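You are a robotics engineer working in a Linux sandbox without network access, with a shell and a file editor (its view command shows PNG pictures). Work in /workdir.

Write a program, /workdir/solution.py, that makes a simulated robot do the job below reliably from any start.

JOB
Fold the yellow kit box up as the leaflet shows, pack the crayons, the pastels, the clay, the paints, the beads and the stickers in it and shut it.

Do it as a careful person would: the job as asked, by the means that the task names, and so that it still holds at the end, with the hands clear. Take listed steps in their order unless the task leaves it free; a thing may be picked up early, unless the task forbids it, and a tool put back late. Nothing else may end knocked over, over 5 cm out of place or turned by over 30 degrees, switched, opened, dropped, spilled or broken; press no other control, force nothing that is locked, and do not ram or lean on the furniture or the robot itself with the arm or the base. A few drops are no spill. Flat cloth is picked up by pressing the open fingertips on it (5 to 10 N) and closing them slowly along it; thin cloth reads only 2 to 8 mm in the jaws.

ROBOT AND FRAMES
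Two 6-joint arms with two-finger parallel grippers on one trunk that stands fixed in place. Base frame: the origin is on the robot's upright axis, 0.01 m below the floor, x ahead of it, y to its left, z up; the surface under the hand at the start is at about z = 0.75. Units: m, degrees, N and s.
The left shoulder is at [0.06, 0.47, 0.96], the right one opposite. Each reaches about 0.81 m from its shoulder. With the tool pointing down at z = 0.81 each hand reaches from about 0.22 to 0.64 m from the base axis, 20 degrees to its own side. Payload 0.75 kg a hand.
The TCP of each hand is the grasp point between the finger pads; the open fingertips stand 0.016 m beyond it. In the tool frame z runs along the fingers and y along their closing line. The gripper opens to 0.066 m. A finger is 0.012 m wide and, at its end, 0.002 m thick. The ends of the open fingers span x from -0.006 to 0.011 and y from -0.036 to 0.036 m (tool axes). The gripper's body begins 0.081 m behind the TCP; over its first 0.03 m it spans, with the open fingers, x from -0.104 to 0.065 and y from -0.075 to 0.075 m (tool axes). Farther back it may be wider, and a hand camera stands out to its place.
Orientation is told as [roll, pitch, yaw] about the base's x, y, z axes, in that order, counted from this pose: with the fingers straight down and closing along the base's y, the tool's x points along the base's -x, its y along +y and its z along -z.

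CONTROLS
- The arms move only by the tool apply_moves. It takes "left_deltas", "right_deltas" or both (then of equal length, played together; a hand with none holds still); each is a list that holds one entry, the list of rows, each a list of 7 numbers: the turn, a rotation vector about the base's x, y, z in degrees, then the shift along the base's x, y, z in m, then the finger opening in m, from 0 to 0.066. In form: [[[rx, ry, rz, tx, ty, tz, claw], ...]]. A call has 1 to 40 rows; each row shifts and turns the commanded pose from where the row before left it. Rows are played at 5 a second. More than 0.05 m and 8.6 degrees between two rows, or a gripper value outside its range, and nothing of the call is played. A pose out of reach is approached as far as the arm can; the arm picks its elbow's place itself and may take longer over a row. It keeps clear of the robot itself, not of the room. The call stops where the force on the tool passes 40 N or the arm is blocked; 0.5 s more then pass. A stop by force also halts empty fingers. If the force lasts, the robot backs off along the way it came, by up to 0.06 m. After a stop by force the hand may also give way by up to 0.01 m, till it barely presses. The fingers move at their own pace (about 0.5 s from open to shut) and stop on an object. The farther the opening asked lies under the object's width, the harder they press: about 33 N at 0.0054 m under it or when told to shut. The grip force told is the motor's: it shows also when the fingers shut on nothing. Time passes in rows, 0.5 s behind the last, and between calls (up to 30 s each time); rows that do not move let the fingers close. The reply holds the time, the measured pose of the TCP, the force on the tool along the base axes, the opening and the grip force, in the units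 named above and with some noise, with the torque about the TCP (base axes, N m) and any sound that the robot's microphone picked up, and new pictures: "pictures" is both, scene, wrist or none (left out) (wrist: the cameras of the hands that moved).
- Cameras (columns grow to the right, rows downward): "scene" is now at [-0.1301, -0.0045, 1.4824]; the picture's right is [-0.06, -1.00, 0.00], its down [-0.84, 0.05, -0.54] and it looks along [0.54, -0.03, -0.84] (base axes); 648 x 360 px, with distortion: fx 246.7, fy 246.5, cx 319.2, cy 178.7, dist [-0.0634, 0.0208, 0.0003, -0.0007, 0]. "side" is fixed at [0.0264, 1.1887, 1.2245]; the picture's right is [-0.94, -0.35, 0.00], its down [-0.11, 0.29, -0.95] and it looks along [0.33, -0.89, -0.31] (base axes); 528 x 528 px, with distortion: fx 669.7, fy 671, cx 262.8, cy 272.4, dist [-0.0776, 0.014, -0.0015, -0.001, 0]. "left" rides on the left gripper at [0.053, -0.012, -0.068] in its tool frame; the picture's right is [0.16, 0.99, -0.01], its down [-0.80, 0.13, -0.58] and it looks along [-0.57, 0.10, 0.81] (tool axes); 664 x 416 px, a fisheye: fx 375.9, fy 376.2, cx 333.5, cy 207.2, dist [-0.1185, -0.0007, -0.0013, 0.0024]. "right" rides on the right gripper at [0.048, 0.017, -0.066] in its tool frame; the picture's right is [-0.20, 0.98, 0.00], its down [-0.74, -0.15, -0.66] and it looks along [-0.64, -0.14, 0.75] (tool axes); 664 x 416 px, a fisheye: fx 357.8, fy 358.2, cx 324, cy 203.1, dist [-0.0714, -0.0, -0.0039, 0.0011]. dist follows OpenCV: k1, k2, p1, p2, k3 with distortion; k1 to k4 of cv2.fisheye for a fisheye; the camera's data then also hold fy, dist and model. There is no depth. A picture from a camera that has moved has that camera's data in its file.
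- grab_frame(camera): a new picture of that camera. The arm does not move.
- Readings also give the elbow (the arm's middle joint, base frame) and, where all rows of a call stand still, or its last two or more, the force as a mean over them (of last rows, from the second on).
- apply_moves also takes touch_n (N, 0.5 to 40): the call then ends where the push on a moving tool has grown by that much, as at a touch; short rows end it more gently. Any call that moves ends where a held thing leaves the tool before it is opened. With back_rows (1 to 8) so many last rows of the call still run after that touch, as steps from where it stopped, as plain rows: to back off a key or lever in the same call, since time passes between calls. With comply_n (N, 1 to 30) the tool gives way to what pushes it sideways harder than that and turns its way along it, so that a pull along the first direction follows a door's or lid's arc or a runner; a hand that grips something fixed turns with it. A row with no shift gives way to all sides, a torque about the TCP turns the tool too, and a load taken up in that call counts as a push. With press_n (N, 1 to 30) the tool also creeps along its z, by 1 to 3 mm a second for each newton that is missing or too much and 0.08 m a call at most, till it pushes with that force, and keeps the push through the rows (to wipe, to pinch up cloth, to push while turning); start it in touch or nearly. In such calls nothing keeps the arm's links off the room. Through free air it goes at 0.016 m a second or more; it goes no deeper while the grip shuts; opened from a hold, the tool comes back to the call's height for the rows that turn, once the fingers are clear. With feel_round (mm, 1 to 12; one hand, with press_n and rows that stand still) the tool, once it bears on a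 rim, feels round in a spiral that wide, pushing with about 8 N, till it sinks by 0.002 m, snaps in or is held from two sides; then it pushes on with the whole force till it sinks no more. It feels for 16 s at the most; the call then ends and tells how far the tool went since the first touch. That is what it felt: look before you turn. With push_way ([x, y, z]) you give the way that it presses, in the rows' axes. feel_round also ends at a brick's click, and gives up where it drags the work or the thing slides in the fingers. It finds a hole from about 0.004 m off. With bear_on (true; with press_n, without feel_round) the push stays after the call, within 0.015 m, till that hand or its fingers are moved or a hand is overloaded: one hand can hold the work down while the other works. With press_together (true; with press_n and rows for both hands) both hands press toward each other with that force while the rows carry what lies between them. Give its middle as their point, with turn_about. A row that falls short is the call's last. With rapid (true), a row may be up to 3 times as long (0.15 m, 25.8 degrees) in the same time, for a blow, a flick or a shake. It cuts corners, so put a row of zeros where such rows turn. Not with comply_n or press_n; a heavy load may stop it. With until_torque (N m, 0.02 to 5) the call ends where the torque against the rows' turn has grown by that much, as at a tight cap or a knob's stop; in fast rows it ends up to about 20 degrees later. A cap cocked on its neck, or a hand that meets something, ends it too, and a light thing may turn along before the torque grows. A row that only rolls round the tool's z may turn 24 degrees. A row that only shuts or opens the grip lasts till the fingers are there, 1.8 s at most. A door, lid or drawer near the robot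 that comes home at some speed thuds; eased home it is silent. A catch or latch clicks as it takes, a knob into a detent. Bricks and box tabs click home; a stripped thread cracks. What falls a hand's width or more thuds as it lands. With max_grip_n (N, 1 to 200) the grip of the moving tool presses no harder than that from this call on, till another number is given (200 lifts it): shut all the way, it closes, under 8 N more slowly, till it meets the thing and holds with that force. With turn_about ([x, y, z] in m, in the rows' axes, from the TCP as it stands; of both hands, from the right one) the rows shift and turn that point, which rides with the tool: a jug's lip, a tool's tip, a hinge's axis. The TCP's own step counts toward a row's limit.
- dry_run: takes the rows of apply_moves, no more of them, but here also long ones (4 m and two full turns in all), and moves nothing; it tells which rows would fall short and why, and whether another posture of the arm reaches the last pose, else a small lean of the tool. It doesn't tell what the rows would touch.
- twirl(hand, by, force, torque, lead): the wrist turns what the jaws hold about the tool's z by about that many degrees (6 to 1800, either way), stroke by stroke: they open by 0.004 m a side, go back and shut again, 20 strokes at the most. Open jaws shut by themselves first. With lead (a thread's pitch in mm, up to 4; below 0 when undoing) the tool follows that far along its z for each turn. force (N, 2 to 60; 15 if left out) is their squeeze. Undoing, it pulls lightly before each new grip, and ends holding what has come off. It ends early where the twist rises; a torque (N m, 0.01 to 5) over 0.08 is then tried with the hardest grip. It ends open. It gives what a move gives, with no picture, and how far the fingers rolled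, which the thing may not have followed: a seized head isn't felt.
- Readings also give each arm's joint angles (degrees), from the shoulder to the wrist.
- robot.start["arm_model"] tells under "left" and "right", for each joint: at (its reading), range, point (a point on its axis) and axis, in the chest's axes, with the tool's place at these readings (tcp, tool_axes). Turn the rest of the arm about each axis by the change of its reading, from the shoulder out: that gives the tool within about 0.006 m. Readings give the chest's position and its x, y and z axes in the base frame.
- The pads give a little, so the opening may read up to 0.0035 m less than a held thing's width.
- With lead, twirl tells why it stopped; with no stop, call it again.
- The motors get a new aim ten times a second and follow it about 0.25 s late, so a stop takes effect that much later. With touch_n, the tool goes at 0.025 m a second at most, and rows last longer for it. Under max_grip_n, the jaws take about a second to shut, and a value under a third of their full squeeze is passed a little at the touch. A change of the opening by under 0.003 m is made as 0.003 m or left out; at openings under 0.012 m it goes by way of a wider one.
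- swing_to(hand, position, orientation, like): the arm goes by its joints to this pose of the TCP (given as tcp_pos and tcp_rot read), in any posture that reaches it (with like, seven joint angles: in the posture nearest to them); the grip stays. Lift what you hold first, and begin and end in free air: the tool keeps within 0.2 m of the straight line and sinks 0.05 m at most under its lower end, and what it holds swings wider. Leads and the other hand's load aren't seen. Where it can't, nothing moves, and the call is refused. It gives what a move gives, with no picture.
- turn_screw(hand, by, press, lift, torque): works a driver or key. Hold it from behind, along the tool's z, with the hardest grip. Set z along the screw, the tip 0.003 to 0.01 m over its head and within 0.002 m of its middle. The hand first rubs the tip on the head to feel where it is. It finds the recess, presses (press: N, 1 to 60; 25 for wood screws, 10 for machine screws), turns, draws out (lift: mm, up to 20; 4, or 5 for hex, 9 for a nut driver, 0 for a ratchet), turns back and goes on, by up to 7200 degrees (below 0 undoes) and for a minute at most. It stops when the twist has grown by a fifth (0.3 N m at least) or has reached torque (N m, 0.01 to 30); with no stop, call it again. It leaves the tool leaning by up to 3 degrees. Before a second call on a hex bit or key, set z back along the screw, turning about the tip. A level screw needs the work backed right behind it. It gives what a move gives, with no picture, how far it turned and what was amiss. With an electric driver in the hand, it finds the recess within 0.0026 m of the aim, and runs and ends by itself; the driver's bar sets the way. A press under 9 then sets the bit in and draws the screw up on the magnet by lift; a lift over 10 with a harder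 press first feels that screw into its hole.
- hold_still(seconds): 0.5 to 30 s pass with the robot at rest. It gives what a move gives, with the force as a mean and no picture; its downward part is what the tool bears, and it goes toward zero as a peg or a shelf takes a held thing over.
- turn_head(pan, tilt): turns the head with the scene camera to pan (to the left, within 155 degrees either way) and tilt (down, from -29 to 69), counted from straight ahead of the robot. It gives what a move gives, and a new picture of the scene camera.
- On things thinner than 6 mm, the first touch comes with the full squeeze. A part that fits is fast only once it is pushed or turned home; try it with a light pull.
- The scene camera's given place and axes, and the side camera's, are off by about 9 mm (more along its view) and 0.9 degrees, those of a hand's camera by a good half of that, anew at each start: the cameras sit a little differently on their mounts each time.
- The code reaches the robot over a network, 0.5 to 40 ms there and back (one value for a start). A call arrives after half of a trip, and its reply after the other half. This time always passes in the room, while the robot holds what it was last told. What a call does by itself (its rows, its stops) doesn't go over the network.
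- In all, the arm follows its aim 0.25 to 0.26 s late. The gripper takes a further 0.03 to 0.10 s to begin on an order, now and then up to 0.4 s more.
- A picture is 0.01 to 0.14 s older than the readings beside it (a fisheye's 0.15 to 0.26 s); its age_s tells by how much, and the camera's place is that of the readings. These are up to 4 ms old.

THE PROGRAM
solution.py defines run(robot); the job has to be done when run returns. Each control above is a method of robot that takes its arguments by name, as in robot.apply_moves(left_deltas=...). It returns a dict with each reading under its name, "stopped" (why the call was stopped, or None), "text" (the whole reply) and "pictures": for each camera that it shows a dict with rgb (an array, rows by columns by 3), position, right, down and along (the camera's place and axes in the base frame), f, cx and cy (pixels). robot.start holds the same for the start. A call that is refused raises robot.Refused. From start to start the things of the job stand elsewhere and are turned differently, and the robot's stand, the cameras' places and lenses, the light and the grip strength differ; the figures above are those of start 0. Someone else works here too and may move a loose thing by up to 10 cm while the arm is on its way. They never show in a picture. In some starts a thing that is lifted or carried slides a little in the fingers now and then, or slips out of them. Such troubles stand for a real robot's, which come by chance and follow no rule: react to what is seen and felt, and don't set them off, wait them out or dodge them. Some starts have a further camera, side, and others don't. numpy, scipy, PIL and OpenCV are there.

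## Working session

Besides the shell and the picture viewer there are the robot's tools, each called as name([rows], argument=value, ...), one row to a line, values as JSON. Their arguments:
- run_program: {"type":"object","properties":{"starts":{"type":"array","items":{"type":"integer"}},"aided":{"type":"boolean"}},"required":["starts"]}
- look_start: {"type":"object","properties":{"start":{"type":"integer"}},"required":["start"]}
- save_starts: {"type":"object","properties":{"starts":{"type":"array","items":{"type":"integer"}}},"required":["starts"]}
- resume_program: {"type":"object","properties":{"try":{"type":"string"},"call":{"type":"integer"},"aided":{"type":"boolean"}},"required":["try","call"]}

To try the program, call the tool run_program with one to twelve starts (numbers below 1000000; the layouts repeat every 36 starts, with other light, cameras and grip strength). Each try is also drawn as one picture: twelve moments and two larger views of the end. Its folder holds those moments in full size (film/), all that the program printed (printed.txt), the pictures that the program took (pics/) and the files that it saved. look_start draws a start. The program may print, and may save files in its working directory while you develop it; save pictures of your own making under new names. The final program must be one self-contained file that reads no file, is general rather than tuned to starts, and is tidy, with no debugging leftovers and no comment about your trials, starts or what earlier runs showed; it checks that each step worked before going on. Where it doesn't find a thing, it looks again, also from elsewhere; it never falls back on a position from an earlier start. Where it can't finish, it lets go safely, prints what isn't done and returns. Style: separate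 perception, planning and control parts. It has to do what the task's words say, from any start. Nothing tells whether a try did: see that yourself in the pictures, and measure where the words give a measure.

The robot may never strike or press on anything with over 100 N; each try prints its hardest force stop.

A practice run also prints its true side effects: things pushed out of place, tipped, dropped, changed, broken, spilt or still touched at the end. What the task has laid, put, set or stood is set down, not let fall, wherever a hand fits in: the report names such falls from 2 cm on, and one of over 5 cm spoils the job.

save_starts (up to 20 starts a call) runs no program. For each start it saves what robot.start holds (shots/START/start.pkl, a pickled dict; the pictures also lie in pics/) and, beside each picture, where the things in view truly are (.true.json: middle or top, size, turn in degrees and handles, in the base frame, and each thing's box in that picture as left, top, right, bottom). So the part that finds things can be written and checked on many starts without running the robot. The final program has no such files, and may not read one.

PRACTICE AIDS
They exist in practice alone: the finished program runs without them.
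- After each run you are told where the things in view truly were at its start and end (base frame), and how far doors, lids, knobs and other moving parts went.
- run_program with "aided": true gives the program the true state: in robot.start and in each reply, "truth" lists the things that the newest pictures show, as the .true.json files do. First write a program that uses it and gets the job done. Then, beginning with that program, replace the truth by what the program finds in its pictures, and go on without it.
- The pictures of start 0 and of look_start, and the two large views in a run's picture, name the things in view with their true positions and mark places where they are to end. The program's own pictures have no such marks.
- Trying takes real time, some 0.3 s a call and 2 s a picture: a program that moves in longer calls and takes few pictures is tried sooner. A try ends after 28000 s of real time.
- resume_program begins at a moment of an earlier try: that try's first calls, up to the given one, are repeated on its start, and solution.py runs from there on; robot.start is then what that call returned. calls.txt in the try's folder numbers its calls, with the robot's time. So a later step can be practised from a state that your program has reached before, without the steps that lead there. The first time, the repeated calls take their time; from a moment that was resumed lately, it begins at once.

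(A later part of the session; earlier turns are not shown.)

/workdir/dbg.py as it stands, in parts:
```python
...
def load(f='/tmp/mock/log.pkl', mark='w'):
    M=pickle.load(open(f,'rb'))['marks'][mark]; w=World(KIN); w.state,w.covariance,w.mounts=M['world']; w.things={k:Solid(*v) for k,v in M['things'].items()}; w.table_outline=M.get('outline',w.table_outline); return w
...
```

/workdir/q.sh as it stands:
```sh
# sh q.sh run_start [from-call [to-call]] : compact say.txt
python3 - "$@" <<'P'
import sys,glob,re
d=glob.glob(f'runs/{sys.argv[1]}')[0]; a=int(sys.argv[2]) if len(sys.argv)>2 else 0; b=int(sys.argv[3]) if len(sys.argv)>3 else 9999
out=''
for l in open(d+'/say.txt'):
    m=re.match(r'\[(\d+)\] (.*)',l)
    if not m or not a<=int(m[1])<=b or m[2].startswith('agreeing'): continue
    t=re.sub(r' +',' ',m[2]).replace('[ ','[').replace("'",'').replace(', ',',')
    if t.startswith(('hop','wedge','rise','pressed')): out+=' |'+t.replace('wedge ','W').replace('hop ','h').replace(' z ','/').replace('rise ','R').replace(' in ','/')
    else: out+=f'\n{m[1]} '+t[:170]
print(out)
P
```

```bash
cd /workdir && cat src/55_strokes.py
```

```text
# ======================================================================================
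# Planning: the strokes. Angles that are chosen among are in degrees.
# ======================================================================================
CREASE_TORQUE = (0, 14, 28, 70), (0.1, 1.2, 1.3, 0.75)  # degrees of bend, N m for each metre of crease
HOLD_FORCE = -17 * Z
EAR_FORCE, FLAP_FORCE = 0.7, 3.0
HOVER, LANDING, CARRYING, RAKE = 0.075, 0.003, 0.08, 0.09
AJAR = 0.004
PRY_TILT = 11
LID_OVER = 135  # degrees of turn from which on the lid is over the box
FLIPS = (1, -1)


def tool_axes(pointing, closing):
    along = unit(pointing)
    across = unit(closing - along * (along @ closing))
    return np.stack([cross(across, along), across, along], 1)


def leaning(world, hand, point, lean, bearing, spin=0):
    """Tool axes in the box's frame, leaning toward the hand's shoulder or `bearing` degrees off that way."""
    home = transform(inverse(world.box), world.kinematics[hand].shoulder) - point
    toward = rotation(Z * bearing * DEG) @ unit(home * [1, 1, 0])
    axes = tool_axes(-Z * np.cos(lean * DEG) - toward * np.sin(lean * DEG), cross(toward, Z))
    return axes @ rotation(Z * spin * DEG)


def tip_lift(axes):
    """How far the middle of a leaning fingertip is above its lowest corner."""
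    return 0.0049 * abs(axes[2, 0])


def waypoint(world, point, axes, width, pace=MEDIUM, force=np.zeros(3), lever=0.0, angles=None, heading=None):
    """A waypoint from a pose and a force in the box's frame; the force acts `lever` along the closing line."""
    box = world.box
    tip, force = box @ pose(point, axes), box[:3, :3] @ force
    return Waypoint(tip, width, pace, np.r_[force, cross(lever * tip[:3, 1], force)], angles, heading)


def viewing(world, hand, target, distance, lean, bearing, spin):
    """The hand's camera looks past the fingers at a point."""
    axes = leaning(world, hand, target, lean, bearing, spin)
    eye = pose(axes=axes) @ inverse(TIP) @ world.mounts[hand]
    return {"approach": [waypoint(world, target - transform(eye, distance * unit((0, -0.15, 1))), axes, OPEN, FAST)]}


def surveying(world, hand, x, y, lean, bearing, spin):
    """The hand's camera looks down on the box, past the shut fingers."""
    axes = leaning(world, hand, (x, y, 0), lean, bearing, spin)
    eye = pose(axes=axes) @ inverse(TIP) @ world.mounts[hand]
    return eye[2, 2] < -0.95 and {"approach": [waypoint(world, (x, y, 0.3) - eye[:3, 3], axes, AJAR, FAST)]}


def holding(world, hand, x, y, lean, bearing, spin):
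    """Both fingertips press the flat card onto the table."""
    axes = leaning(world, hand, (x, y, 0), lean, bearing, spin)
    pressing = waypoint(world, (x, y, CARD + tip_lift(axes)), axes, OPEN, SLOW, HOLD_FORCE)
    return {"approach": [raised(pressing, HOVER), raised(pressing, 0.008)],
            "land": [pressing._replace(load=0.4 * pressing.load)],
            "hold": [pressing],
            "leave": [raised(pressing, 0), raised(pressing, HOVER)]}


class Crease:
    """Places the open hand across a level crease. Points are (outward, up) from the crease."""

    def __init__(self, world, name, along, lean, flip):
        panel = PANELS[name]
        self.world, self.axis, self.outward, self.flip = world, panel.axis, cross(Z, panel.axis), flip
        self.origin = panel.pivot + along * np.abs(panel.axis)
        self.upright = tool_axes(-Z * np.cos(lean * DEG) - np.abs(panel.axis) * np.sin(lean * DEG), flip * self.outward)

    def vector(self, pair):
        return pair[0] * self.outward + pair[1] * Z

    def edge(self, name):
        """How far outward a flat panel ends."""
        outline = PANELS[name].outline - self.origin
        corners = np.c_[outline @ self.axis, outline @ self.outward]
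        return max(a[1] + (b[1] - a[1]) * a[0] / (a[0] - b[0])
                   for a, b in zip(corners, np.roll(corners, -1, 0)) if a[0] * b[0] <= 0 and a[0] != b[0])

    def place(self, finger, point, tilt, width=OPEN, bearer=0, **more):
        """The tip of the outer (+1) or inner (-1) finger at a point, the hand tilted outward."""
        axes = rotation(-self.axis * tilt * DEG) @ self.upright
        middle = self.origin + self.vector(point) - finger * self.flip * axes[:, 1] * width / 2
        return waypoint(self.world, middle + tip_lift(axes) * Z, axes, width, lever=bearer * self.flip * width / 2, **more)

    def push(self, edge, direction, tilt, force=0.0, squeeze=0.0, gap=0.0, overlap=0.011, **more):
        """The outer finger behind a panel that ends at `edge` and runs at the angle `direction`.

        `force` acts across the panel and `squeeze` along it.
        """
        face, normal = max(direction, (84.5 - tilt) * DEG), polar(direction + np.pi / 2)
        point = edge - CARD / 2 * normal - overlap * polar(face) - gap * polar(face + np.pi / 2)
        point[1] = max(point[1], -MM)
        return self.place(1, point, tilt, bearer=1, force=self.vector(force * normal - squeeze * polar(direction)), **more)

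    def prying(self, length, jog, lift):
        """The outer finger slides along the table to a cut edge and jogs it up, to get farther under it each time."""
        def at(gap, height, down, push, **more):
            return self.place(1, (length + gap, height - MM), PRY_TILT, bearer=1, pace=SLOW, force=self.vector((-push, -down)), **more)

        heading = self.world.box[:3, :3] @ self.vector((-0.4, 1))
        return {"approach": [raised(at(0.007, 0, 0, 0), height) for height in (HOVER, 0.008)],
                "land": [at(0.007, 0, 5, 0)],
                "hop": [at(0.007, 0.001, 0, 0), at(0.0035, 0.001, 0, 0)],
                "wedge": [at(0.0035, 0, 0, 0), at(0.0035, 0, 4, 0), at(0.002, 0, 4, 3)]
                + [at(0, 0, down, 6, heading=heading) for down in np.linspace(4, 1, 9)],
                "jog": [at(0, jog, -0.5, 6, heading=heading)],
                "back": [at(0, jog, 0, 1.5), at(0.007, jog, 0, 0), at(0.007, jog, 0, 0), at(0.007, 0.001, 0, 0)],
                "retreat": [at(0.009, lift, 0, 0), at(0.009, lift, 0, 0), at(0.009, 0.002, 0, 0)]}


def crease_length(name):
    return np.ptp(PANELS[name].outline @ PANELS[name].axis)


def steps(start, end, size):
    return np.linspace(start, end, max(2, int(np.ceil(abs(end - start) / size)) + 1))


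def flap_folding(world, hand, name, bend, press, along, lean, flip, last_tilt):
    """Pries a flap off the table if it is flat, and folds it over to the angle `bend`.

    While the flap is low, the finger slants so much that the edge cannot slide off it.
    """
    crease = Crease(world, name, along, lean, flip)
    length, start = crease.edge(name), max(world.angles[name], 0)

    def at(angle, loaded=False, press=0.0, gap=0.0):
        turned = (angle - start) / DEG
        force = loaded * np.interp(turned, *CREASE_TORQUE) * crease_length(name) / length
        squeeze = loaded * np.interp(angle / DEG, (22, 68), (7, 0))
        tilt = np.interp(angle / DEG, (0, 8, 20, 40, 120), (PRY_TILT + 4, 22, 22, PRY_TILT, last_tilt))
        overlap = min(length * np.sin(start) + np.interp(turned, (30, 70), (0.0015, 0.011)), 0.011)
        return crease.push(length * polar(angle), angle, tilt, force + press, squeeze, gap, overlap,
                           pace=SLOW if turned < 40 else MEDIUM, angles={name: angle})

    lift, rest = [at(start + angle * DEG, True) for angle in (0, 7, 14, 21, 28, 35)], 0.55 * bend
    if start < 15 * DEG:
        stroke = {**crease.prying(length, 3.5 * MM, 0.024), "loosen": lift, "lift": lift}
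    else:
        stroke = {"approach": [raised(at(start, gap=0.008), 0.05), at(start, gap=0.008)], "lift": lift}
    stroke["fold"] = [at(angle, True) for angle in steps(start + 44 * DEG, bend, 11 * DEG)] + [at(bend, True, press)]
    stroke["unload"] = [at(angle) for angle in steps(bend, rest, 20 * DEG)] + [at(rest, gap=0.006)]
    stroke["leave"] = [raised(stroke["unload"][-1], 0.04)]
    return stroke


def shifted(start, shift):
    return start._replace(tip=pose(shift) @ start.tip)


def raised(start, height):
    return shifted(start, height * Z)._replace(pace=FAST, load=NO_LOAD)


def ear_folding(world, hand, name, bend, lean, bearing, flip):
    """One finger sweeps an ear inward to the angle `bend`.

    It pushes low, so as not to tip the side wall, and far from the crease, so that the angle comes out right.
    """
    panel, width = PANELS[name], 0.04
    aim = np.sign(panel.pivot) * (0.108, EAR_CREASE + 0.046, 0)
    pointing = leaning(world, hand, panel.pivot, lean, bearing)[:, 2]
    sound = []

    def at(angle, push=0.0, gap=0.0):
        frame, facing = (panel_frames({**world.angles, name: each})[name] for each in (angle, np.clip(angle, 0, 80 * DEG)))
        axes = tool_axes(pointing, -flip * facing[:3, 2])
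        finger = aim + (FINGER_EDGES * [1, flip, 1]) @ axes.T @ frame[:3, :3]
        _, along, depths = finger[within(panel.outline, finger)].T
        sound.append(np.cos(angle) * (depths.max() - depths[:4].max()) < 3 * MM
                     and np.all(depths[np.abs(along) < EAR_CREASE + 0.02] < depths.max() - 2 * MM))
        point = transform(frame, aim - (depths.max() + gap) * Z) - flip * axes[:, 1] * width / 2
        return waypoint(world, point, axes, width, force=push * frame[:3, 2], angles={name: angle})

    start, rest = world.angles[name], 0.55 * bend
    stroke = {"approach": [raised(at(start, gap=0.022), 0.06), at(start, gap=0.02)],
              "fold": [at(angle, EAR_FORCE) for angle in steps(start, bend, 15 * DEG)],
              "unload": [at(angle) for angle in steps(bend, rest, 20 * DEG)] + [at(rest, gap=0.008)],
              "leave": [raised(at(rest, gap=0.008), 0.06)]}
    return all(sound) and stroke


def dragging(world, hand, motion, name, along, lean, flip):
    """Takes a standing side wall between the fingers and slides the box by `motion`."""
    angle = world.angles[name]
    around = Crease(world, name, along, lean, flip).place(0, 0.03 * polar(angle), 90 - angle / DEG, 0.045)
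    shares = (blend(world.box, motion @ world.box, share) @ inverse(world.box) for share in np.linspace(0, 1, 6))
    way = [around._replace(tip=pose(MM * Z) @ share @ around.tip, width=0) for share in shares]
    return {"approach": [raised(around, 0.05), around], "grip": way[:1], "drag": way[1:],
            "release": [way[-1]._replace(width=0.03)], "leave": [raised(way[-1]._replace(width=0.03), 0.05)]}


def front_chain(wall, curl):
    """With the front wall at one angle and the two creases above it sharing another: angles, edge, direction."""
    top = min(curl, np.pi / 2)
    edge = WALL * polar(wall) + 0.007 * polar(wall + top) + 0.0465 * polar(wall + curl)
    return {"front wall": wall, "wall top": top, "inner wall": curl - top}, edge, wall + curl


def front_raising(world, hand, along, lean, flip):
    """Pries up the end of the front flaps, nips the crease at the front wall's top and pulls that wall up by the inner one.

    That crease has to be the first of the two up there to give, or the tabs will not reach their slots.
    """
    crease = Crease(world, "front wall", along, lean, flip)
    first_wall, first_curl = world.angles["front wall"] / DEG, (world.angles["wall top"] + world.angles["inner wall"]) / DEG

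    def lifting(wall, curl, force=0.0, gap=0.0):
        angles, edge, direction = front_chain(wall * DEG, curl * DEG)
        squeeze = np.interp(wall + curl, (18, 50), (4.5, 0)) if force else 0
        return crease.push(edge, direction, PRY_TILT, force, squeeze, gap,
                           np.interp(wall + curl + 3 * (first_wall + first_curl), (30, 90), (0.003, 0.02)),
                           pace=SLOW if force else MEDIUM, width=np.interp(wall + curl, (45, 70), (OPEN, 0.034)), angles=angles)

    def nipping(wall, direction, share=1.0):
        angles, edge, _ = front_chain(wall * DEG, (direction - wall) * DEG)
        point = 0.032 * polar(wall * DEG) + CARD / 2 * polar((wall + 90) * DEG)
        force = 9 * polar((wall - 90) * DEG) + 3.5 * polar((direction + 90) * DEG)
        return crease.place(-1, point, 82 - direction, (edge - point) @ polar((direction - 87.6) * DEG) + CARD / 2,
                            pace=SLOW if share else MEDIUM, force=crease.vector(share * force), angles=angles)

    def pulling(wall, direction, force=0.0, width=0.0):
        return crease.place(0, WALL * polar(wall * DEG) + 0.015 * polar(direction * DEG), 90 - direction, width, pace=SLOW if force else MEDIUM,
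                            force=crease.vector(force * polar(direction * DEG)), angles=front_chain(wall * DEG, (direction - wall) * DEG)[0])

    if first_wall + first_curl < 10:
        stroke = crease.prying(crease.edge("inner wall"), 0.01, 0.036)
    else:
        near = lifting(first_wall, first_curl, gap=0.015) if first_curl < 42 else pulling(first_wall, first_wall + first_curl, width=0.036)
        stroke = {"approach": [raised(near, 0.055), near]}
    if first_curl < 42:
        states = ((0, 0, 0.2), (3, 3, 0.5), (7, 7, 1.1), (12, 11, 2), (18, 13, 2.3), (30, 12, 2), (42, 10, 2), (54, 8, 1.7), (65, 8, 1.5))
        top = max(65 - first_curl, first_wall)
        stroke["lift"] = [lifting(min(first_wall + wall, top), first_curl + curl, force) for wall, curl, force in states]
        stroke["nip"] = [nipping(top - 3, top + first_curl + 5, 0),
                         *(nipping(*state) for state in np.linspace((top - 12, top + first_curl + 12), (6, 105), 5))]
    gripped = (4, 100) if "nip" in stroke else (first_wall, first_wall + first_curl)
    stroke["grip"] = [pulling(*gripped)]
    stroke["fold"] = [pulling(*state, 4) for state in np.linspace(gripped, (58, 113), 6)[1:]]
    stroke["unload"] = [pulling(48, 103), pulling(36, 92)] + [pulling(36, 92, width=0.036)] * 3
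    stroke["leave"] = [raised(stroke["unload"][-1], 0.055)]
    return stroke


def front_locking(world, hand, lean, flip):
    """The outer finger stands the front wall up and the inner one rolls the inner wall down over the ears.

    Its tabs scrape on the floor, so the hand rocks while it squeezes; that lifts them over to their slots.
    """
    crease = Crease(world, "front wall", 0, lean, flip)

    def standing(wall, force=0.0, gap=0.0):
        normal = polar(wall + np.pi / 2)
        return crease.place(1, 0.042 * polar(wall) - CARD / 2 * normal + (gap, 0), np.interp(wall / DEG, (50, 90), (50, 67)),
                            force=crease.vector(force * normal), angles=front_chain(wall, 58 * DEG)[0])

    def rolling(curl):
        angles, edge, direction = front_chain(np.pi / 2, curl * DEG)
        point = edge - 0.013 * polar(direction) - CARD / 2 * polar(direction + np.pi / 2)
        across, up = CARD / 2 - point[0], point[1] - np.interp(curl, (36, 80, 128), (0.04, 0.033, 0.016))
        return crease.place(-1, point, np.arctan2(up, across) / DEG, np.hypot(across, up), pace=SLOW, angles=angles,
                            force=crease.vector((np.interp(curl, (90, 130), (-2, 0)), np.interp(curl, (40, 80, 100, 128, 145), (0, -2, -8, -6, -3)))))

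    def astride(outward, up, width, down=0, tilt=0, pace=MEDIUM):
        return crease.place(0, (outward, up), tilt, width, pace=pace, force=-down * Z, angles=front_chain(np.pi / 2, np.pi)[0])

    start, middle = world.angles["front wall"], -0.0035
    return {"approach": [raised(standing(start, gap=0.018), 0.03), standing(start, gap=0.018)],
            "stand": [standing(wall, 2) for wall in steps(start, np.pi / 2, 12 * DEG)],
            "roll": [rolling(curl) for curl in (36, 36, 52, 66)],
            "bend": [rolling(curl) for curl in (80, 96, 104, 112, 128)],
            "close": [rolling(145), astride(-0.0125, 0.007, 0.028, 4, pace=SLOW)],
            "squeeze": [astride(-0.008, 0.007, 0)],
            "rock": [astride(-0.005, 0.008, 0, tilt=15, pace=SLOW)] * 5 + [astride(middle, 0.008, 0)],
            "regrip": [astride(middle, 0.008, 0.014)] * 3 + [astride(middle, 0.017, width) for width in (0.014, 0.014, 0)],
            "drag": [astride(middle, 0.014, 0, 7), astride(middle, 0.012, 0, 14)],
            "home": [astride(middle, 0.009, 0, 18)],
            "reopen": [astride(middle, 0.01, 0), astride(middle, 0.01, 0.024), astride(middle, 0.014, 0.024)],
            "leave": [astride(middle, 0.018, 0.04), raised(astride(middle, 0.018, 0.04), 0.06)]}


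def handling(world, hand, pack, lean, flip):
    """The fingers take a pack across its width, or set it down and let go of it.

    They hold it as low as they can, so that it has room to slide.
    """
    _, width, height = pack.size
    axes, bottom = pack.pose[:3, :3] @ rotation(Y * lean * DEG) @ tool_axes(-Z, flip * Y), pack.pose[:3, 3] - height / 2 * Z
    wide = min(width + (0.012 if bottom[2] > world.table + CARD / 2 else 0.018), OPEN)
    touching = Waypoint(pose(bottom + tip_lift(axes) * Z, axes), wide, SLOW, np.r_[-3 * Z, 0, 0, 0])
    around = Waypoint(pose(MM * Z) @ touching.tip, wide)
    gripping, released = around._replace(width=0), around._replace(width=min(width + 0.007, OPEN))
    return {"approach": [raised(around, CARRYING), raised(around, height + 0.01)],
            "reach": [shifted(around, 0.006 * Z)], "touch": [touching], "grip": [around, gripping],
            "lift": [shifted(gripping, 0.02 * Z), raised(gripping, CARRYING)],
            "lower": [shifted(gripping, 0.03 * Z)], "sink": [shifted(gripping, 0.009 * Z)],
            "set": [gripping._replace(pace=SLOW, load=touching.load)],
            "release": [gripping, released], "leave": [shifted(released, 0.025 * Z), raised(released, CARRYING)]}


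def raking(world, hand, pack, heading, lean, flip):
    """The fingertips press on a pack and slide it over the table."""
    turn = rotation(Z * heading * DEG)

    def at(share, pull=0.0):
        axes = turn @ rotation(Y * lean * (1 - share / 2) * DEG) @ tool_axes(-Z, flip * Y)
        point = pack.pose[:3, 3] + turn @ (share * RAKE, 0, pack.size[2] / 2 + tip_lift(axes))
        return Waypoint(pose(point, axes), 0.014, SLOW, np.r_[turn @ (pull, 0, -6), 0, 0, 0])

    return {"approach": [raised(at(0), 0.06), raised(at(0), 0.012)], "set": [at(0)],
            "rake": [at(0.1, 3), at(0.9, 3), at(1)], "leave": [raised(at(1), 0), raised(at(1), 0.06)]}


def staying(world, hand, q):
    return {"approach": [Waypoint(world.tip(hand, q), OPEN)]}


def wall_holding(world, hand, along, lean, flip):
    """Grips the locked front wall from aside and bears down on it; gets away from under the raised lid."""
    crease, lid_up = Crease(world, "front wall", along, lean, flip), {"back wall": np.pi / 2, "lid": 22 * DEG, "lid flap": 80 * DEG}
    around, above, away = (crease.place(0, point, tilt, 0.036, angles=lid_up)
                           for point, tilt in (((-0.0035, 0.03), 0), ((-0.0035, 0.064), 16), ((0.08, 0.08), 16)))
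    gripping = around._replace(width=0)
    return {"approach": [raised(above, 0.02), around], "grip": [gripping],
            "hold": [gripping._replace(load=np.r_[-10 * Z, 0, 0, 0])],
            "leave": [gripping, around, above, away]}


def lid_lifting(world, hand, name, along, pitch, flip):
    """Takes a wing and swings lid and back wall up together, far enough for a finger to get behind them."""
    wing, start = world.angles[name], world.angles["back wall"]
    flat = Crease(world, name, along, pitch, flip).place(0, 0.024 * polar(wing), 90 - wing / DEG, 0.036)

    def at(angle, width, force=0.0):
        frame = world.box @ panel_frames({**world.angles, "back wall": angle})["lid"]
        return Waypoint(frame @ inverse(world.box) @ flat.tip, width, MEDIUM, np.r_[force * frame[:3, 2], 0, 0, 0], {"back wall": angle})

    bend = 55 * DEG
    rest = 0.56 * bend
    return {"approach": [raised(at(start, 0.036), 0.05), at(start, 0.036)], "grip": [at(start, 0)],
            "fold": [at(angle, 0, 1.3) for angle in steps(start, bend, 10 * DEG)[1:]],
            "unload": [at(angle, 0) for angle in steps(bend, rest, 10 * DEG)],
            "leave": [at(rest, 0.036)] * 3 + [raised(at(rest, 0.036), 0.06)]}


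def lid_turn(world):
    """Degrees by which the lid has come round; 180 when it is shut."""
    return (world.angles["back wall"] + world.angles["lid"]) / DEG


def lid_chain(wall, turn):
    """With the back wall and the lid at these angles to the table: the creases' angles and the lid's far edge."""
    return {"back wall": wall * DEG, "lid": (turn - wall) * DEG}, WALL * polar(wall * DEG) + LID * polar(turn * DEG)


def lid_swinging(world, hand, along, lean, flip, tilt):
    """One finger gets behind the raised lid and swings it up with the back wall. Then the other one
    comes down on the flap, so that the push goes straight down and the box needs no holding."""
    crease = Crease(world, "back wall", along, lean, flip)
    first_wall, flap = max(world.angles["back wall"] / DEG, 12), world.angles["lid flap"]
    start = first_wall + world.angles["lid"] / DEG

    def at(turn, force=0.0, gap=0.0, short=0.0, width=OPEN):
        angles, ridge = lid_chain(min(first_wall + max((turn - start) / 2, turn - start - 10), 89), turn)
        return crease.push(ridge, turn * DEG, np.interp(turn, (60, 116, 134, 155), (50, tilt, tilt - 18, 42)),
                           force, np.interp(turn, (98, 116, 125, 155), (0, 2.5, 2, 0.5)), gap,
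                           np.interp(turn, (30, 70, 100, 134, 155), (0.023, 0.033, 0.02, 0.02, 0.085)) - short, width=width, angles=angles)

    outside, astride = at(start, gap=0.02, short=0.043), 0.02 * np.sin(flap) / np.sin(flap + (tilt - 64) * DEG)
    return {"approach": [raised(outside, 0.02), outside, at(start, gap=0.02)],
            "fold": [at(turn, 1.3) for turn in steps(start, 116, 9)],
            "straddle": [at(116, 1.3, width=astride)],
            "lower": [at(turn, 1.3, width=width) for turn, width in ((125, astride), (134, astride), (145, 0.02), (155, 0.012))],
            "leave": [raised(at(155, width=0.012), 0.03)]}


def flap_tucking(world, hand, lean, flip):
    """The outer finger lowers the lid while the inner one holds the flap back till it is behind the front wall.

    The flap then springs against that wall, which keeps the box shut.
    """
    crease = Crease(world, "back wall", 0, lean, flip)

    def at(turn, flap, reach, push=0.0, press=0.6, width=None, tilt=None, pace=SLOW):
        angles, ridge = lid_chain(89, turn)
        on_lid = ridge - 0.022 * polar(turn * DEG) + CARD / 2 * polar((turn - 90) * DEG)
        span = on_lid - ridge - reach * polar((turn + flap) * DEG)
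        return crease.place(1, on_lid, tilt or -np.arctan2(*span[::-1]) / DEG, width or np.linalg.norm(span), pace=pace,
                            force=crease.vector((push, -press)), angles={**angles, "lid flap": flap * DEG})

    start = min(lid_turn(world), 163) if lid_turn(world) > LID_OVER else 158
    first, aloft = at(start - 3, 55, 0.034), dict(width=0.05, tilt=14)
    return {"approach": [raised(first, 0.04), raised(first, 0.012)], "meet": [at(start, 60, 0.032)],
            "hold": [at(max(start, 158), 110, 0.028, FLAP_FORCE), at(166, 108, 0.028, FLAP_FORCE), at(171, 100, 0.02, FLAP_FORCE)],
            "unload": [at(171, 98, 0.02, FLAP_FORCE / 2)] + [at(171, 98, 0.02)] * 2,
            "open": [at(171, 95, 0, width=0.05, tilt=-20, pace=MEDIUM), at(173, 95, 0, pace=MEDIUM, **aloft)],
            "press": [at(180, 90, 0, press=2, **aloft)],
            "leave": [at(180, 90, 0, press=0, **aloft), raised(at(180, 90, 0, **aloft), 0.07)]}


def lid_pressing(world, hand, lean, bearing, spin):
    """The fingertips press the lid down once its flap is tucked in."""
    point = np.array([0, -0.05, WALL + CARD])
    pressing = waypoint(world, point, leaning(world, hand, point, lean, bearing, spin), 0.02, SLOW, -2 * Z)
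    return {"approach": [raised(pressing, 0.08), raised(pressing, 0.055)], "press": [pressing],
            "leave": [raised(pressing, 0), raised(pressing, 0.07)]}


def backing(world, hand, lean, spin):
    """Both fingertips stand behind the back wall and take the push on the flap."""
    axes = tool_axes(-Z * np.cos(lean * DEG) - Y * np.sin(lean * DEG), spin * X)

    def at(gap, push=0.0):
        return waypoint(world, (0, HALF_DEPTH + 0.005 + gap, 0.03), axes, OPEN, SLOW, -push * Y, angles=lid_chain(89, 158)[0])

    return {"approach": [raised(at(0.025), 0.04), at(0.022)], "meet": [at(0)], "hold": [at(0, FLAP_FORCE)] * 3,
            "unload": [at(0, FLAP_FORCE / 3), at(0), at(0.002)], "leave": [at(0.02), raised(at(0.02), 0.06)]}
```

```bash
cd /workdir && cat src/57_steps.py
```

```text
# ======================================================================================
# Planning: the steps, and where the box has to stand for them
# ======================================================================================
LEANS = (-40, -30, -20, -10, 0, 10, 20, 30, 40)
HOLD_SPOTS = {"floor": (-0.06, -0.02, 0.02, 0.06), "middle": (0, 0.02, 0.04), "front": (-0.04, -0.01), "back": (0.06, 0.17),
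              "lid": (0.17, 0.2, 0.26)}
# Two rows with room for the fingers between the packs, and for the lid's wings and flap around them.
SLOTS = {"crayons": (-0.047, -0.025), "clay": (0.009, -0.03), "paints": (0.056, -0.037),
         "beads": (-0.054, 0.055), "stickers": (-0.003, 0.053), "pastels": (0.052, 0.042)}
BESIDE_PACKS = ["floor", "back wall", "lid", "left side", "right side"]
LID_HELD = {"back wall": 90, "lid": 68}
HIDING_PLACES = np.array([(-0.12, 0, 0), (-0.12, 0.25, 0), (0, 0.35, 0)])  # behind the box, as the head sees it
MIDDLE = np.array([0.38, 0.03])  # where both hands reach the box well
HANDY = 0.42  # the distance from its shoulder at which a hand takes things best
EASY = 3.0  # a cost at which moving the box is not worth while
# `spots` are where the other hand may hold the box. `outcome` holds the angles that a step leaves behind;
# it has worked if the first of them have come up to those in `least`.
Step = namedtuple("Step", "hands make choices touched spots outcome least")


def family(name):
    """A panel, its parent and all that hangs on it."""
    members = [name]
    for child in HINGES:
        if PANELS[child].parent in members:
            members.append(child)
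    return members + [PANELS[name].parent]


def side_step(side):
    name = side + " side"
    choices = dict(along=(-0.07, -0.04, -0.01, 0.01, 0.04, 0.07), lean=LEANS, flip=FLIPS, last_tilt=(0, 20))
    return Step(HANDS, partial(flap_folding, name=name, bend=148 * DEG, press=7), choices, family(name), ["floor"],
                {name: 86, side + " front ear": -11, side + " back ear": -15}, 74)


def ear_step(name, bend):
    hand, spots = ("left", ["back"]) if "front" in name else ("right", ["front", "wall"])
    choices = dict(lean=(0, 10, 20, 30), bearing=range(-80, 81, 20), flip=FLIPS)
    touched = family(name) + ["floor", "front wall", "wall top", "inner wall", "back wall", "lid"]
    return Step([hand], partial(ear_folding, name=name, bend=bend * DEG), choices, touched, spots, {name: 0.58 * bend}, 55)


def lid_part_step(name, bend, press, least):
    along = (-0.05, -0.025, 0, 0.025, 0.05) if name == "lid flap" else (-0.025, 0, 0.025, 0.05)
    choices = dict(along=along, lean=LEANS, flip=FLIPS, last_tilt=(-20, 0, 20))
    return Step(["right"], partial(flap_folding, name=name, bend=bend * DEG, press=press), choices, family("lid"), ["lid"],
                {name: 0.6 * bend}, least)


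RAISE_FRONT = Step(["left"], front_raising, dict(along=(-0.025, 0, 0.025), lean=LEANS, flip=FLIPS),
                   family("front wall"), ["middle"], {"front wall": 37, "wall top": 54, "inner wall": 3}, (22, 40))
LOCK_FRONT = Step(["left"], front_locking, dict(lean=LEANS, flip=FLIPS),
                  family("front wall") + ["left front ear", "right front ear"], ["floor"],
                  {"front wall": 90, "wall top": 80, "inner wall": 100, "left side": 89, "right side": 89,
                   "left front ear": 90, "right front ear": 90}, 80)
LIFT_LID = Step(["right"], lid_lifting,
                dict(name=("left lid wing", "right lid wing"), along=(0, 0.025), pitch=(5, 15, 25, 35), flip=FLIPS),
                ["lid", "left lid wing", "right lid wing"], ["wall"], {"back wall": 16}, 10)
SWING_LID = Step(["right"], lid_swinging, dict(along=(-0.02, 0, 0.02), lean=LEANS, flip=FLIPS, tilt=(38, 45)),
                 NAMES, ["wall"], {"lid": 93, "back wall": 88}, 0)
TUCK_FLAP = Step(["left"], flap_tucking, dict(lean=LEANS, flip=FLIPS), NAMES, ["behind"], SWING_LID.outcome, 0)
PRESS_LID = Step(HANDS, lid_pressing, dict(lean=(10, 25, 40), bearing=(-30, 0, 30), spin=(0, 180)), NAMES, [None], SWING_LID.outcome, 0)
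FOLDING = [[side_step(side) for side in HANDS],
           [ear_step(side + " front ear", 135) for side in HANDS],
           [RAISE_FRONT],
           [LOCK_FRONT],
           [ear_step(side + " back ear", 150) for side in HANDS],
           [lid_part_step(side + " lid wing", 162, 3, 89) for side in HANDS] + [lid_part_step("lid flap", 88, 0, 40)]]


def holds(world, hand, spot, name):
    """The ways to hold the box at a spot while the named panel is folded."""
    if spot is None:
        return Options(world, hand, staying, dict(q=[PARKED[hand]]))
    if spot == "behind":
        return Options(world, hand, backing, dict(lean=(30, 40, 50), spin=FLIPS), NAMES)
    if spot == "wall":
        return Options(world, hand, wall_holding, dict(along=(0.03, 0.04, 0.05), lean=(30, 38, 46), flip=FLIPS),
                       family("front wall") + ["right front ear"])
    flat = [name for name, frame in panel_frames(world.angles).items() if frame[2, 2] > 0.99]
    across = [x for x in (-0.04, 0.0, 0.04) if x * cross(Z, PANELS[name].axis)[0] <= 0]
    choices = dict(x=across, y=HOLD_SPOTS[spot], lean=(15, 28, 38), bearing=(-50, -25, 0, 25, 50), spin=(0, 180))
    return Options(world, hand, holding, choices, flat)


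def first_eye(world, plan):
    return plan.stroke["approach"][0].tip @ inverse(TIP) @ world.mounts[plan.hand]


def plan_survey(world, cameras, changes, busy):
    """Lookouts for the hands from which their cameras tell most about the box. `busy` holds the joints of a hand that stays."""
    rivals, choices = rival_states(world, changes), []
    for hand, places in (("left", (-0.19, -0.1, -0.01)), ("right", (0.11, 0.22, 0.33))):
        lookouts = Options(world, hand, surveying, dict(x=(-0.04, 0.04, 0.12), y=places, lean=(22, 34),
                                                        bearing=range(-60, 61, 30), spin=(0, 180)), margin=0.02)
        stay = Options(world, hand, staying, dict(q=[busy.get(hand, PARKED[hand])]), NAMES, -1).plans()
        choices.append([(plan, np.zeros(len(rivals) - 1)) for plan in stay]
                       + [(plan, telling_pixels(cameras[hand], first_eye(world, plan), world, rivals))
                          for plan in (() if hand in busy else lookouts.plans())])

    def cost(pair):
        (first, some), (second, more) = pair
        return first.cost + second.cost - np.log(5 + some + more).sum() - np.log((50 + some.sum()) * (50 + more.sum()))

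    for (first, _), (second, _) in sorted(itertools.product(*choices), key=cost):
        if sphere_gap(first.spheres, second.spheres) > 0.025:
            return [plan for plan in (first, second) if plan.make.func is surveying]
    return []


def plan_views(world, point):
    """Easy ways for either hand to look steeply down at a point, each from another direction."""
    def direction(plan):
        return unit(first_eye(world, plan)[:3, 3] - point)

    choices = dict(target=[transform(inverse(world.box), point)], distance=(0.2, 0.25), lean=(10, 25, 40, 55),
                   bearing=(-60, -30, 0, 30, 60), spin=(0, 180))
    plans = [plan._replace(cost=plan.cost + 10 * (1 - direction(plan)[2]))
             for hand in HANDS for plan in Options(world, hand, viewing, choices, margin=0.015).plans()]
    while plans:
        best = cheapest(plans)
        yield best
        plans = [plan for plan in plans if direction(plan) @ direction(best) < np.cos(18 * DEG)]


def slots(world, name):
    """A pack in its place in the box, either way round."""
    size = world.things.get(name, PACKS[name]).size
    return [Solid(world.box @ level_pose(*SLOTS[name], CARD + size[2] / 2, turn), size) for turn in (-np.pi / 2, np.pi / 2)]


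def nearer_hand(place):
    return HANDS[int(place[1, 3] < 0)]


def packing_step(world, name):
    def make(world, hand, way, lean):
        return handling(world, hand, slots(world, name)[way], lean, 1)

    hands = [nearer_hand(world.things[name].pose)] if name in world.things else HANDS
    return Step(hands, make, dict(way=(0, 1), lean=(-24, -12, 0, 12, 24)), BESIDE_PACKS, [None], {}, 0)


def is_packed(world, name, pack, neatly):
    """Whether a pack lies in the box clear of the lid's wings and flap and, if `neatly`, also of the other packs' places."""
    inside = np.all(np.abs(transform(inverse(world.box), corners(pack)) - (0, 0.008, 0)) < (0.083, 0.083, WALL))
    return inside and (not neatly or cdist(corners(pack), corners(slots(world, name)[0]._replace(size=pack.size))).min(1).max() < 0.012)


def is_free(world, name, spot):
    """Whether a pack has room to lie at a spot of the table."""
    room = Room(world)
    gaps = solid_gaps(np.array([[[*spot.pose[:3, 3], np.hypot(*spot.size[:2]) / 2]]]), room.frames({}), room.halves)
    return gaps[0, [each != name for each in room.names]].min() > 0.008 and within(world.table_outline, spot.pose[:3, 3], 0.05)


def nearer_spots(world, name):
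    """A pack at free places on the table where it is easier to take, its length toward the nearer shoulder."""
    pack = world.things[name]
    shoulder = world.kinematics[nearer_hand(pack.pose)].shoulder
    spots = [pack._replace(pose=level_pose(*shoulder[:2] + distance * polar(bearing), world.table + pack.size[2] / 2, bearing))
             for bearing in np.arange(-40, 41, 10) * DEG for distance in HANDY + np.linspace(-0.09, 0.09, 4)]
    return [spot for spot in spots if is_free(world, name, spot)]


def plan_transfer(world, name, goals):
    """The easiest way to take a pack and, with the same grasp, to set it down at one of the goals."""
    grasps, teams = dict(lean=(-36, -24, -12, 0, 12, 24, 36), flip=FLIPS), [NO_TEAM]
    touched = [name, *BESIDE_PACKS]
    for hand in HANDS:
        for take in Options(world, hand, handling, dict(pack=[world.things[name]], **grasps), touched).plans()[:8]:
            grasp = {key: [take.make.keywords[key]] for key in grasps}
            teams += [Team(take.cost + put.cost, None, take, put)
                      for put in Options(world, hand, handling, dict(pack=goals, **grasp), touched).plans()]
    return cheapest(teams)


def plan_rake(world, name):
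    """The stroke that slides a pack which cannot be taken to a free spot at a handy distance, or None."""
    pack, plans = world.things[name], []
    for hand, heading in itertools.product(HANDS, range(0, 360, 20)):
        spot = pack._replace(pose=pose((*RAKE * polar(heading * DEG), 0)) @ pack.pose)
        before, after = (abs(np.linalg.norm(each.pose[:2, 3] - world.kinematics[hand].shoulder[:2]) - HANDY) for each in (pack, spot))
        if after < max(before - 0.03, 0.12) and is_free(world, name, spot):
            choices = dict(pack=[pack], heading=[heading], lean=range(-22, 56, 11), flip=FLIPS)
            plans += [plan._replace(cost=plan.cost + 30 * after) for plan in Options(world, hand, raking, choices, [name]).plans()]
    return cheapest(plans)


def pairings(world, steps):
    """The options of the working and of the holding hand for each of some steps of one kind."""
    workers = [(step, Options(world, hand, step.make, step.choices, step.touched)) for step in steps for hand in step.hands]
    return [(step, working, holds(world, other(working.hand), spot, next(iter(step.outcome), None)))
            for step, working in workers for spot in step.spots]


def placements(world):
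    """Motions that slide the box to another place on the table without touching the leaflet or the robot, and their costs."""
    room, box = Room(world), world.box
    names, frames, halves = (each[len(PANELS):] for each in (room.names, room.frames({}), room.halves))
    packs = np.array([name in PACKS for name in names])
    rim = transform(inverse(box), world.edge_points()[::6])
    for dx, dy, turn in itertools.product(np.linspace(-0.125, 0.125, 11), np.linspace(-0.2, 0.2, 11), np.linspace(-40, 40, 9)):
        goal = pose(box[:3, 3] + (dx, dy, 0), rotation(Z * turn * DEG) @ box[:3, :3])
        if goal[0, 0] < -0.7 and within(world.table_outline, transform(goal, PANELS["floor"].outline), -0.01).all():
            sweep = np.array([transform(blend(box, goal, share), rim) for share in np.linspace(0, 1, 7)])
            gaps = solid_gaps(np.pad(sweep, ((0, 0), (0, 0), (0, 1))), frames, halves).min(2)
            if np.all(gaps[:, ~packs] > np.minimum(gaps[0, ~packs] - MM, 0.012)):
                travel = np.linalg.norm(sweep[-1] - sweep[0], axis=1).max()
                straying = np.diff(np.linalg.norm([box[:2, 3] - MIDDLE, goal[:2, 3] - MIDDLE], axis=1))[0]
                crowding = np.diff(shortfall(gaps[[0, -1]][:, packs], 0.035, 0).sum(1))[0]
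                yield travel * (4 + 25 * np.mean(gaps[1:, packs] < 0.005, 0).sum()) + 3 * straying + crowding, goal @ inverse(box)


def plan_drag(world, motion):
    standing = [name for name in ("left side", "right side") if world.angles[name] > 65 * DEG]
    if not standing or lid_turn(world) > 125:
        return None
    choices = dict(name=standing, along=(-0.05, 0, 0.05), lean=(-35, -18, 0, 18, 35), flip=FLIPS)
    plans = [plan for hand in HANDS for plan in Options(world, hand, partial(dragging, motion=motion), choices, NAMES + list(PACKS)).plans()]
    return cheapest(plans)


def better_placement(world, groups, least):
    """The drag to a place of the box at which groups of pairings cost less than `least`, the drag included, or None."""
    def reach_cost(motion):
        return sum(min(sum(options.reach(motion)[1].min(initial=np.inf) for options in pair) for _, *pair in pairs) for pairs in groups)

    best = None
    places = sorted(((cost + reach_cost(motion), cost, motion) for cost, motion in placements(world)), key=lambda entry: entry[0])
    for tried, (bound, cost, motion) in enumerate(places):
        if bound + 0.02 * tried >= least:
            break
        cost += sum(best_team(world, pairs, motion).cost for pairs in groups)
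        drag = cost < least and plan_drag(world, motion)
        if drag and cost + 0.3 * drag.cost < least:
            best, least = drag, cost + 0.3 * drag.cost
    return best


def plan_room(world, points):
    """The drag that takes the box away from some points, or None."""
    def room(motion):
        return min(cdist(transform(motion, rim), points).min(), RAKE + 0.03)

    rim = world.edge_points()[::3]
    places = sorted(((cost - 40 * room(motion), motion) for cost, motion in placements(world)
                     if room(motion) > room(UNMOVED) + 0.01), key=lambda entry: entry[0])
    return next(filter(None, (plan_drag(world, motion) for _, motion in places[:40])), None)
```

```bash
cd /workdir && sh q.sh 072_start115 640 735; grep -n "be=" runs/072_start115/say.txt | head
```

```text
641 pack crayons err [-1.2 -2.8 3.4] turn 1 w 54 in box [-47.9 -30.2 8.6]
644 pack pastels err [0.4 -0.4 1.9] turn 1 w 42 in box [49.9 50.5 10.6]
647 pack clay err [-0.7 0.1 2.9] turn 0 w 33 in box [10. -25.6 10.6]
650 pack paints err [-0.3 -1.1 3.4] turn 1 w 30 in box [55.4 -39.4 8.6]
653 pack beads err [-0.9 -1. 2.9] turn 1 w 36 in box [-56.3 56.6 10.6]
656 pack stickers err [-0.9 -0.8 3.4] turn 1 w 37 in box [-6.3 58. 7.6]
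656 == mark p t 1413.1
656 plan lid_lifti r 0.16 [left lid wing,0,35,1] l 1.26 [0.03,30,1] |hop! -2.8
673 seen err 1.1 -1.5 -0.1 bw=10/nan l=-0/9 lf=48/55 rbe=92/82
673 plan lid_swing r 0.97 [-0.02,-10,-1,45] l 1.29 [0.03,30,1] |hop! -1.1
686 seen err 0.4 0.9 -0.0 bw=9/7 l=24/nan
686 FAILED the lid has slipped from the fingers
693 seen err 1.4 0.6 -0.2 bw=7/nan l=26/28 lf=48/55
693 plan lid_swing r 0.20 [-0.02,-10,-1,45] l 1.35 [0.03,30,1] |hop! -1.5
708 seen err 0.7 1.2 -0.1 bw=7/4 l=26/nan lbe=97/91
708 FAILED the lid has slipped from the fingers
715 seen err 1.3 0.8 -0.2 bw=1/nan l=37/34
715 plan lid_swing r 0.10 [-0.02,-10,-1,45] l 1.32 [0.03,30,1] |hop! -1.9
728 seen err 0.8 1.5 0.1 bw=10/8 l=40/nan lbe=97/91
728 FAILED the lid has slipped from the fingers
735 seen err 1.9 1.3 -0.2 bw=6/nan l=48/45 lf=51/60
735 plan lid_swing r 0.09 [-0.02,-10,-1,45] l 1.36 [0.03,30,1]
15:[70] seen err 2.1 4.1 -0.3 ls=85/85 lfe=-10/-12 lbe=-12/-12
30:[119] seen err 1.8 1.8 -0.2 rs=-1/0 rfe=1/0 rbe=0/0
41:[154] seen err 0.4 0.8 0.1 rs=83/84 rfe=-11/-8 rbe=-9/-8
75:[273] seen err 2.9 1.6 -0.2 rbe=95/92
83:[306] seen err 2.3 2.2 -0.3 lbe=95/91
178:[673] seen err 1.1 -1.5 -0.1 bw=10/nan l=-0/9 lf=48/55 rbe=92/82
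189:[708] seen err 0.7 1.2 -0.1 bw=7/4 l=26/nan lbe=97/91
196:[728] seen err 0.8 1.5 0.1 bw=10/8 l=40/nan lbe=97/91
203:[749] seen err 1.2 1.0 -0.1 bw=-0/6 l=49/nan lbe=98/91
210:[771] seen err 1.7 1.2 -0.2 bw=-0/6 l=48/nan lbe=98/91
```

```bash
cd /workdir && sh q.sh 072_start65 660 785
```

```text
663 seen err -0.9 -1.0 0.2 lf=43/52
663 plan lid_lifti r 0.07 [left lid wing,0.025,5,-1] l 0.39 [0.03,30,-1] |hop! 0.7
678 seen err -0.8 0.1 0.1 bw=15/15
678 plan lid_swing r 0.58 [-0.02,-10,-1,38] l 0.40 [0.03,30,-1] |hop! 1.0
689 seen err 0.5 3.6 -0.0 bw=93/nan l=69/71
692 seen err -1.1 2.0 0.1 bw=88/nan l=69/72 |pressed 12.3 |pressed 13.0
705 ! stopped in row 2 (left hand): FORCE at 45 N (the readings are from aft
705 FAILED stopped in row 2 (left hand): the force on the tool passed its limit at 45 N (th
712 seen err -0.1 -0.6 0.4 bw=58/53 l=49/54 lf=85/43
712 plan lid_swing r 0.04 [-0.02,0,-1,38] l 0.44 [0.04,30,1] |hop! -2.5
726 seen err -3.0 26.6 1.5 bw=91/49 l=69/106 lf=84/52 rlw=100/158 lbe=86/119 llw=105/158
729 seen err -3.3 26.7 1.5 bw=91/49 l=69/106 lf=82/52 rlw=100/158 lbe=86/119 llw=105/158 |pressed 22.6 |pressed 22.1 |pressed 21.5
742 FAILED the lid does not go down
749 seen err -0.9 0.6 0.1 bw=61/52 l=57/67 lf=86/60
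749 plan lid_swing r 0.04 [-0.02,0,-1,38] l 0.44 [0.04,30,1] |hop! -1.8
761 ! stopped in row 11 (right hand): FORCE at 55 N (the readings are from a
761 FAILED stopped in row 11 (right hand): the force on the tool passed its limit at 55 N (
768 seen err 0.6 -0.6 0.3 bw=63/55 l=56/65 lf=87/60 rlw=109/103
768 plan lid_swing r 0.04 [-0.02,0,-1,38] l 0.40 [0.03,30,1] |hop! -2.7
780 ! stopped in row 11 (right hand): FORCE at 61 N (the readings are from a
780 FAILED stopped in row 11 (right hand): the force on the tool passed its limit at 61 N (
```

```bash
cd /workdir && sh q.sh 072_start88 440 800
```

```text
 |hop@ 3.7
459 pack crayons err [-0.2 0.5 -0.9] turn 0 w 55 in box [-48.7 -27.6 12.9]
459 plan handling l 0.47 [12,1] |hop! -3.4 |hop@ 0.7
469 ! heard: thud stopped in row 3 (left hand): the held thing left the tool
469 FAILED stopped in row 3 (left hand): the held thing left the tool; the commanded pose i
478 seen err 0.3 -0.9 0.0 lf=36/49
481 pack crayons err [-0.1 -0.1 -0.9] turn 0 w 55 in box [-39.6 -17.7 12.9]
481 plan handling l 0.21 [12,1] |hop! -1.0 |hop@ 0.4
500 pack crayons err [-0.9 -2.1 -0.9] turn 0 w 54 in box [-49. -27.5 12.9]
505 pack beads err [1.6 -1.1 -0.3] turn -1 w 37 in box [85.1 369.1 10.9]
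505 plan handling r 1.24 [0,-1] |hop! -2.7 |hop@ 3.4
526 pack beads err [0.5 2.2 -0.4] turn 0 w 39 in box [-53.4 59.9 13.9]
531 pack stickers err [1.2 1. 0.2] turn -0 w 39 in box [-156. 249.3 7.9]
531 plan handling r 0.30 [-12,1] |hop! -3.2 |hop@ 2.1
553 pack stickers err [0.3 1.6 0.1] turn -2 w 38 in box [-2. 51.9 10.9]
558 pack pastels err [1. -1.6 0.6] turn 1 w 38 in box [-41.5 -346.4 8.9]
558 plan handling l 0.07 [-12,-1] |hop! -3.2 |hop@ -0.7
567 FAILED the fingers have missed the pack
574 pack pastels err [1. -3. 0.6] turn 3 w 38 in box [10. -420.9 8.9]
574 plan handling l 0.38 [-12,-1] |hop! -1.4 |hop@ -1.1
586 ! stopped in row 7 (left hand): the held thing left the tool; the comman
586 FAILED stopped in row 7 (left hand): the held thing left the tool; the commanded pose i
593 pack pastels err [0.3 -1.7 0.6] turn -0 w 39 in box [-36.6 -340. 8.9]
593 plan handling l 0.08 [12,1] |hop! -1.2 |hop@ -0.6
614 pack pastels err [-1. 0.6 0.6] turn 1 w 38 in box [50.7 38.8 11.9]
619 pack clay err [-1.4 -0.7 0.6] turn 0 w 32 in box [-167.4 -374.8 9.9]
619 plan handling l 0.04 [0,-1] |hop! 1.3 |hop@ -0.1
640 pack clay err [-1.3 0.9 0.6] turn 1 w 33 in box [8.7 -33.3 12.9]
647 seen err -0.2 -0.7 -0.0 lf=36/49
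651 plan dragging l 0.04 [right side,-0.05,0,-1] |hop! -0.1
662 seen err 0.1 -1.1 0.3 lf=35/49
669 seen err 0.1 -0.6 0.3 lf=35/49
673 plan dragging l 0.06 [right side,-0.05,0,-1] |hop! -0.8
684 seen err 0.7 -0.8 0.3 lf=37/49
691 seen err 0.5 -0.4 0.3
695 plan dragging l 0.54 [right side,-0.05,-18,1] |hop! 0.9
708 seen err 0.7 1.2 0.5 lf=38/49
715 seen err 1.1 2.0 0.5 lf=37/49
725 pack paints err [0.2 -1.4 -0.9] turn 1 w 28 in box [-172. -142.1 9.9]
725 plan handling l 0.17 [-12,1] |hop! -0.2 |hop@ 0.9
749 pack paints False True
756 seen err 0.6 0.8 0.3 lf=36/49
765 seen err 1.1 2.0 0.4 lf=35/49
768 pack crayons err [-0.1 -2.2 -0.9] turn -1 w 53 in box [-48.9 -30.2 12.9]
771 pack pastels err [0.4 -2.7 0.6] turn -2 w 36 in box [49.7 36.4 11.9]
774 pack clay err [-0.1 -2.2 0.6] turn -1 w 30 in box [7.7 -35.2 12.9]
783 pack paints False True
790 seen err 1.1 0.4 0.4 lf=38/49
797 pack beads err [-1.1 0.1 -0.4] turn 0 w 36 in box [-52.1 59.3 13.9]
800 pack stickers err [-0.5 -0.6 0.1] turn -0 w 36 in box [-3.2 52.2 10.9]
800 == mark p t 1745.8
800 Traceback run:2550 experiment:2608 shut_box:2471 perform:2354 Failure(there is no room for the hands)
```

```bash
cd /workdir && cat > hz.py <<'EOF'
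import sys,pickle
L=pickle.load(open('runs/%s/log.pkl'%sys.argv[1],'rb'))['log']
for name in sys.argv[2:]:
    last=None;out=[]
    for e in L:
        for t in e.get('truth') or ():
            if t['name'].endswith(name) and 'now' in t and e['pictures']:
                if last is None or abs(t['now']-last)>0.8: out.append('%d:%.0f'%(e['n'],t['now'])); last=t['now']
                ln=e['n']
    print(name,*out)
EOF
python3 hz.py 072_start115 "right back ear" "left back ear" "back wall"; sh q.sh 072_start115 440 640 | grep -v "^[0-9]* seen" | cut -c1-150
```

```text
right back ear 10:0 151:-8 270:92 567:79 672:82 684:92
left back ear 16:0 69:-12 303:91
back wall 6:-0 684:7 706:4 726:8 747:6

446 == mark w t 1026.8
446 plan dragging l 0.20 [left side,-0.05,-18,-1] |hop! -2.5
466 pack crayons err [0.9 -2.5 3.4] turn 1 w 53 in box [-182.1 -323.3 5.6]
466 plan handling l 0.13 [12,1] |hop! -5.4 |hop@ -0.2
487 pack crayons err [-1.3 -1.4 3.4] turn 1 w 54 in box [-49.1 -28.4 8.6]
492 pack paints err [0.7 -2. 3.4] turn 1 w 29 in box [-23.8 -346.1 5.6]
492 plan handling l 0.19 [0,1] |hop! -2.7 |hop@ -1.0
516 pack paints err [-0.7 -0.1 3.4] turn 0 w 29 in box [55.1 -41. 8.6]
521 pack beads err [0.5 -2.7 2.9] turn 2 w 35 in box [-76.5 -293.8 7.6]
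521 plan handling l 0.27 [-24,1] |hop! -3.9 |hop@ 0.2
544 pack beads err [-1.2 -0.6 2.9] turn 0 w 35 in box [-57.3 54.5 10.6]
549 pack pastels err [-5.1 -2.2 1.9] turn 0 w 45 in box [-179. 473.9 7.6]
549 plan handling r 0.05 [0,-1] |hop! -1.4 |hop@ 3.7
567 pack pastels err [-0.6 -0.4 1.9] turn 1 w 42 in box [49.8 48. 10.6]
572 pack clay err [-4.9 -2.1 2.9] turn 0 w 33 in box [-87.7 451.1 7.6]
572 plan handling r 0.08 [-12,-1] |hop! -2.2 |hop@ 2.7
592 pack clay err [-0.8 0.1 2.9] turn -0 w 32 in box [9.9 -27.6 10.6]
597 pack stickers err [-3.7 0.3 3.4] turn 2 w 36 in box [10.3 374.5 4.6]
597 plan raking r 1.97 [340,22,1] |hop! 0.2
609 pack stickers err [-4.6 -0.1 3.4] turn -1 w 39 in box [-73. 396.3 4.6]
609 plan handling r 0.33 [-12,-1] |hop! -3.2 |hop@ 3.6
632 pack stickers err [-0.8 -0.2 3.4] turn 1 w 37 in box [-5.3 56.2 7.6]
```

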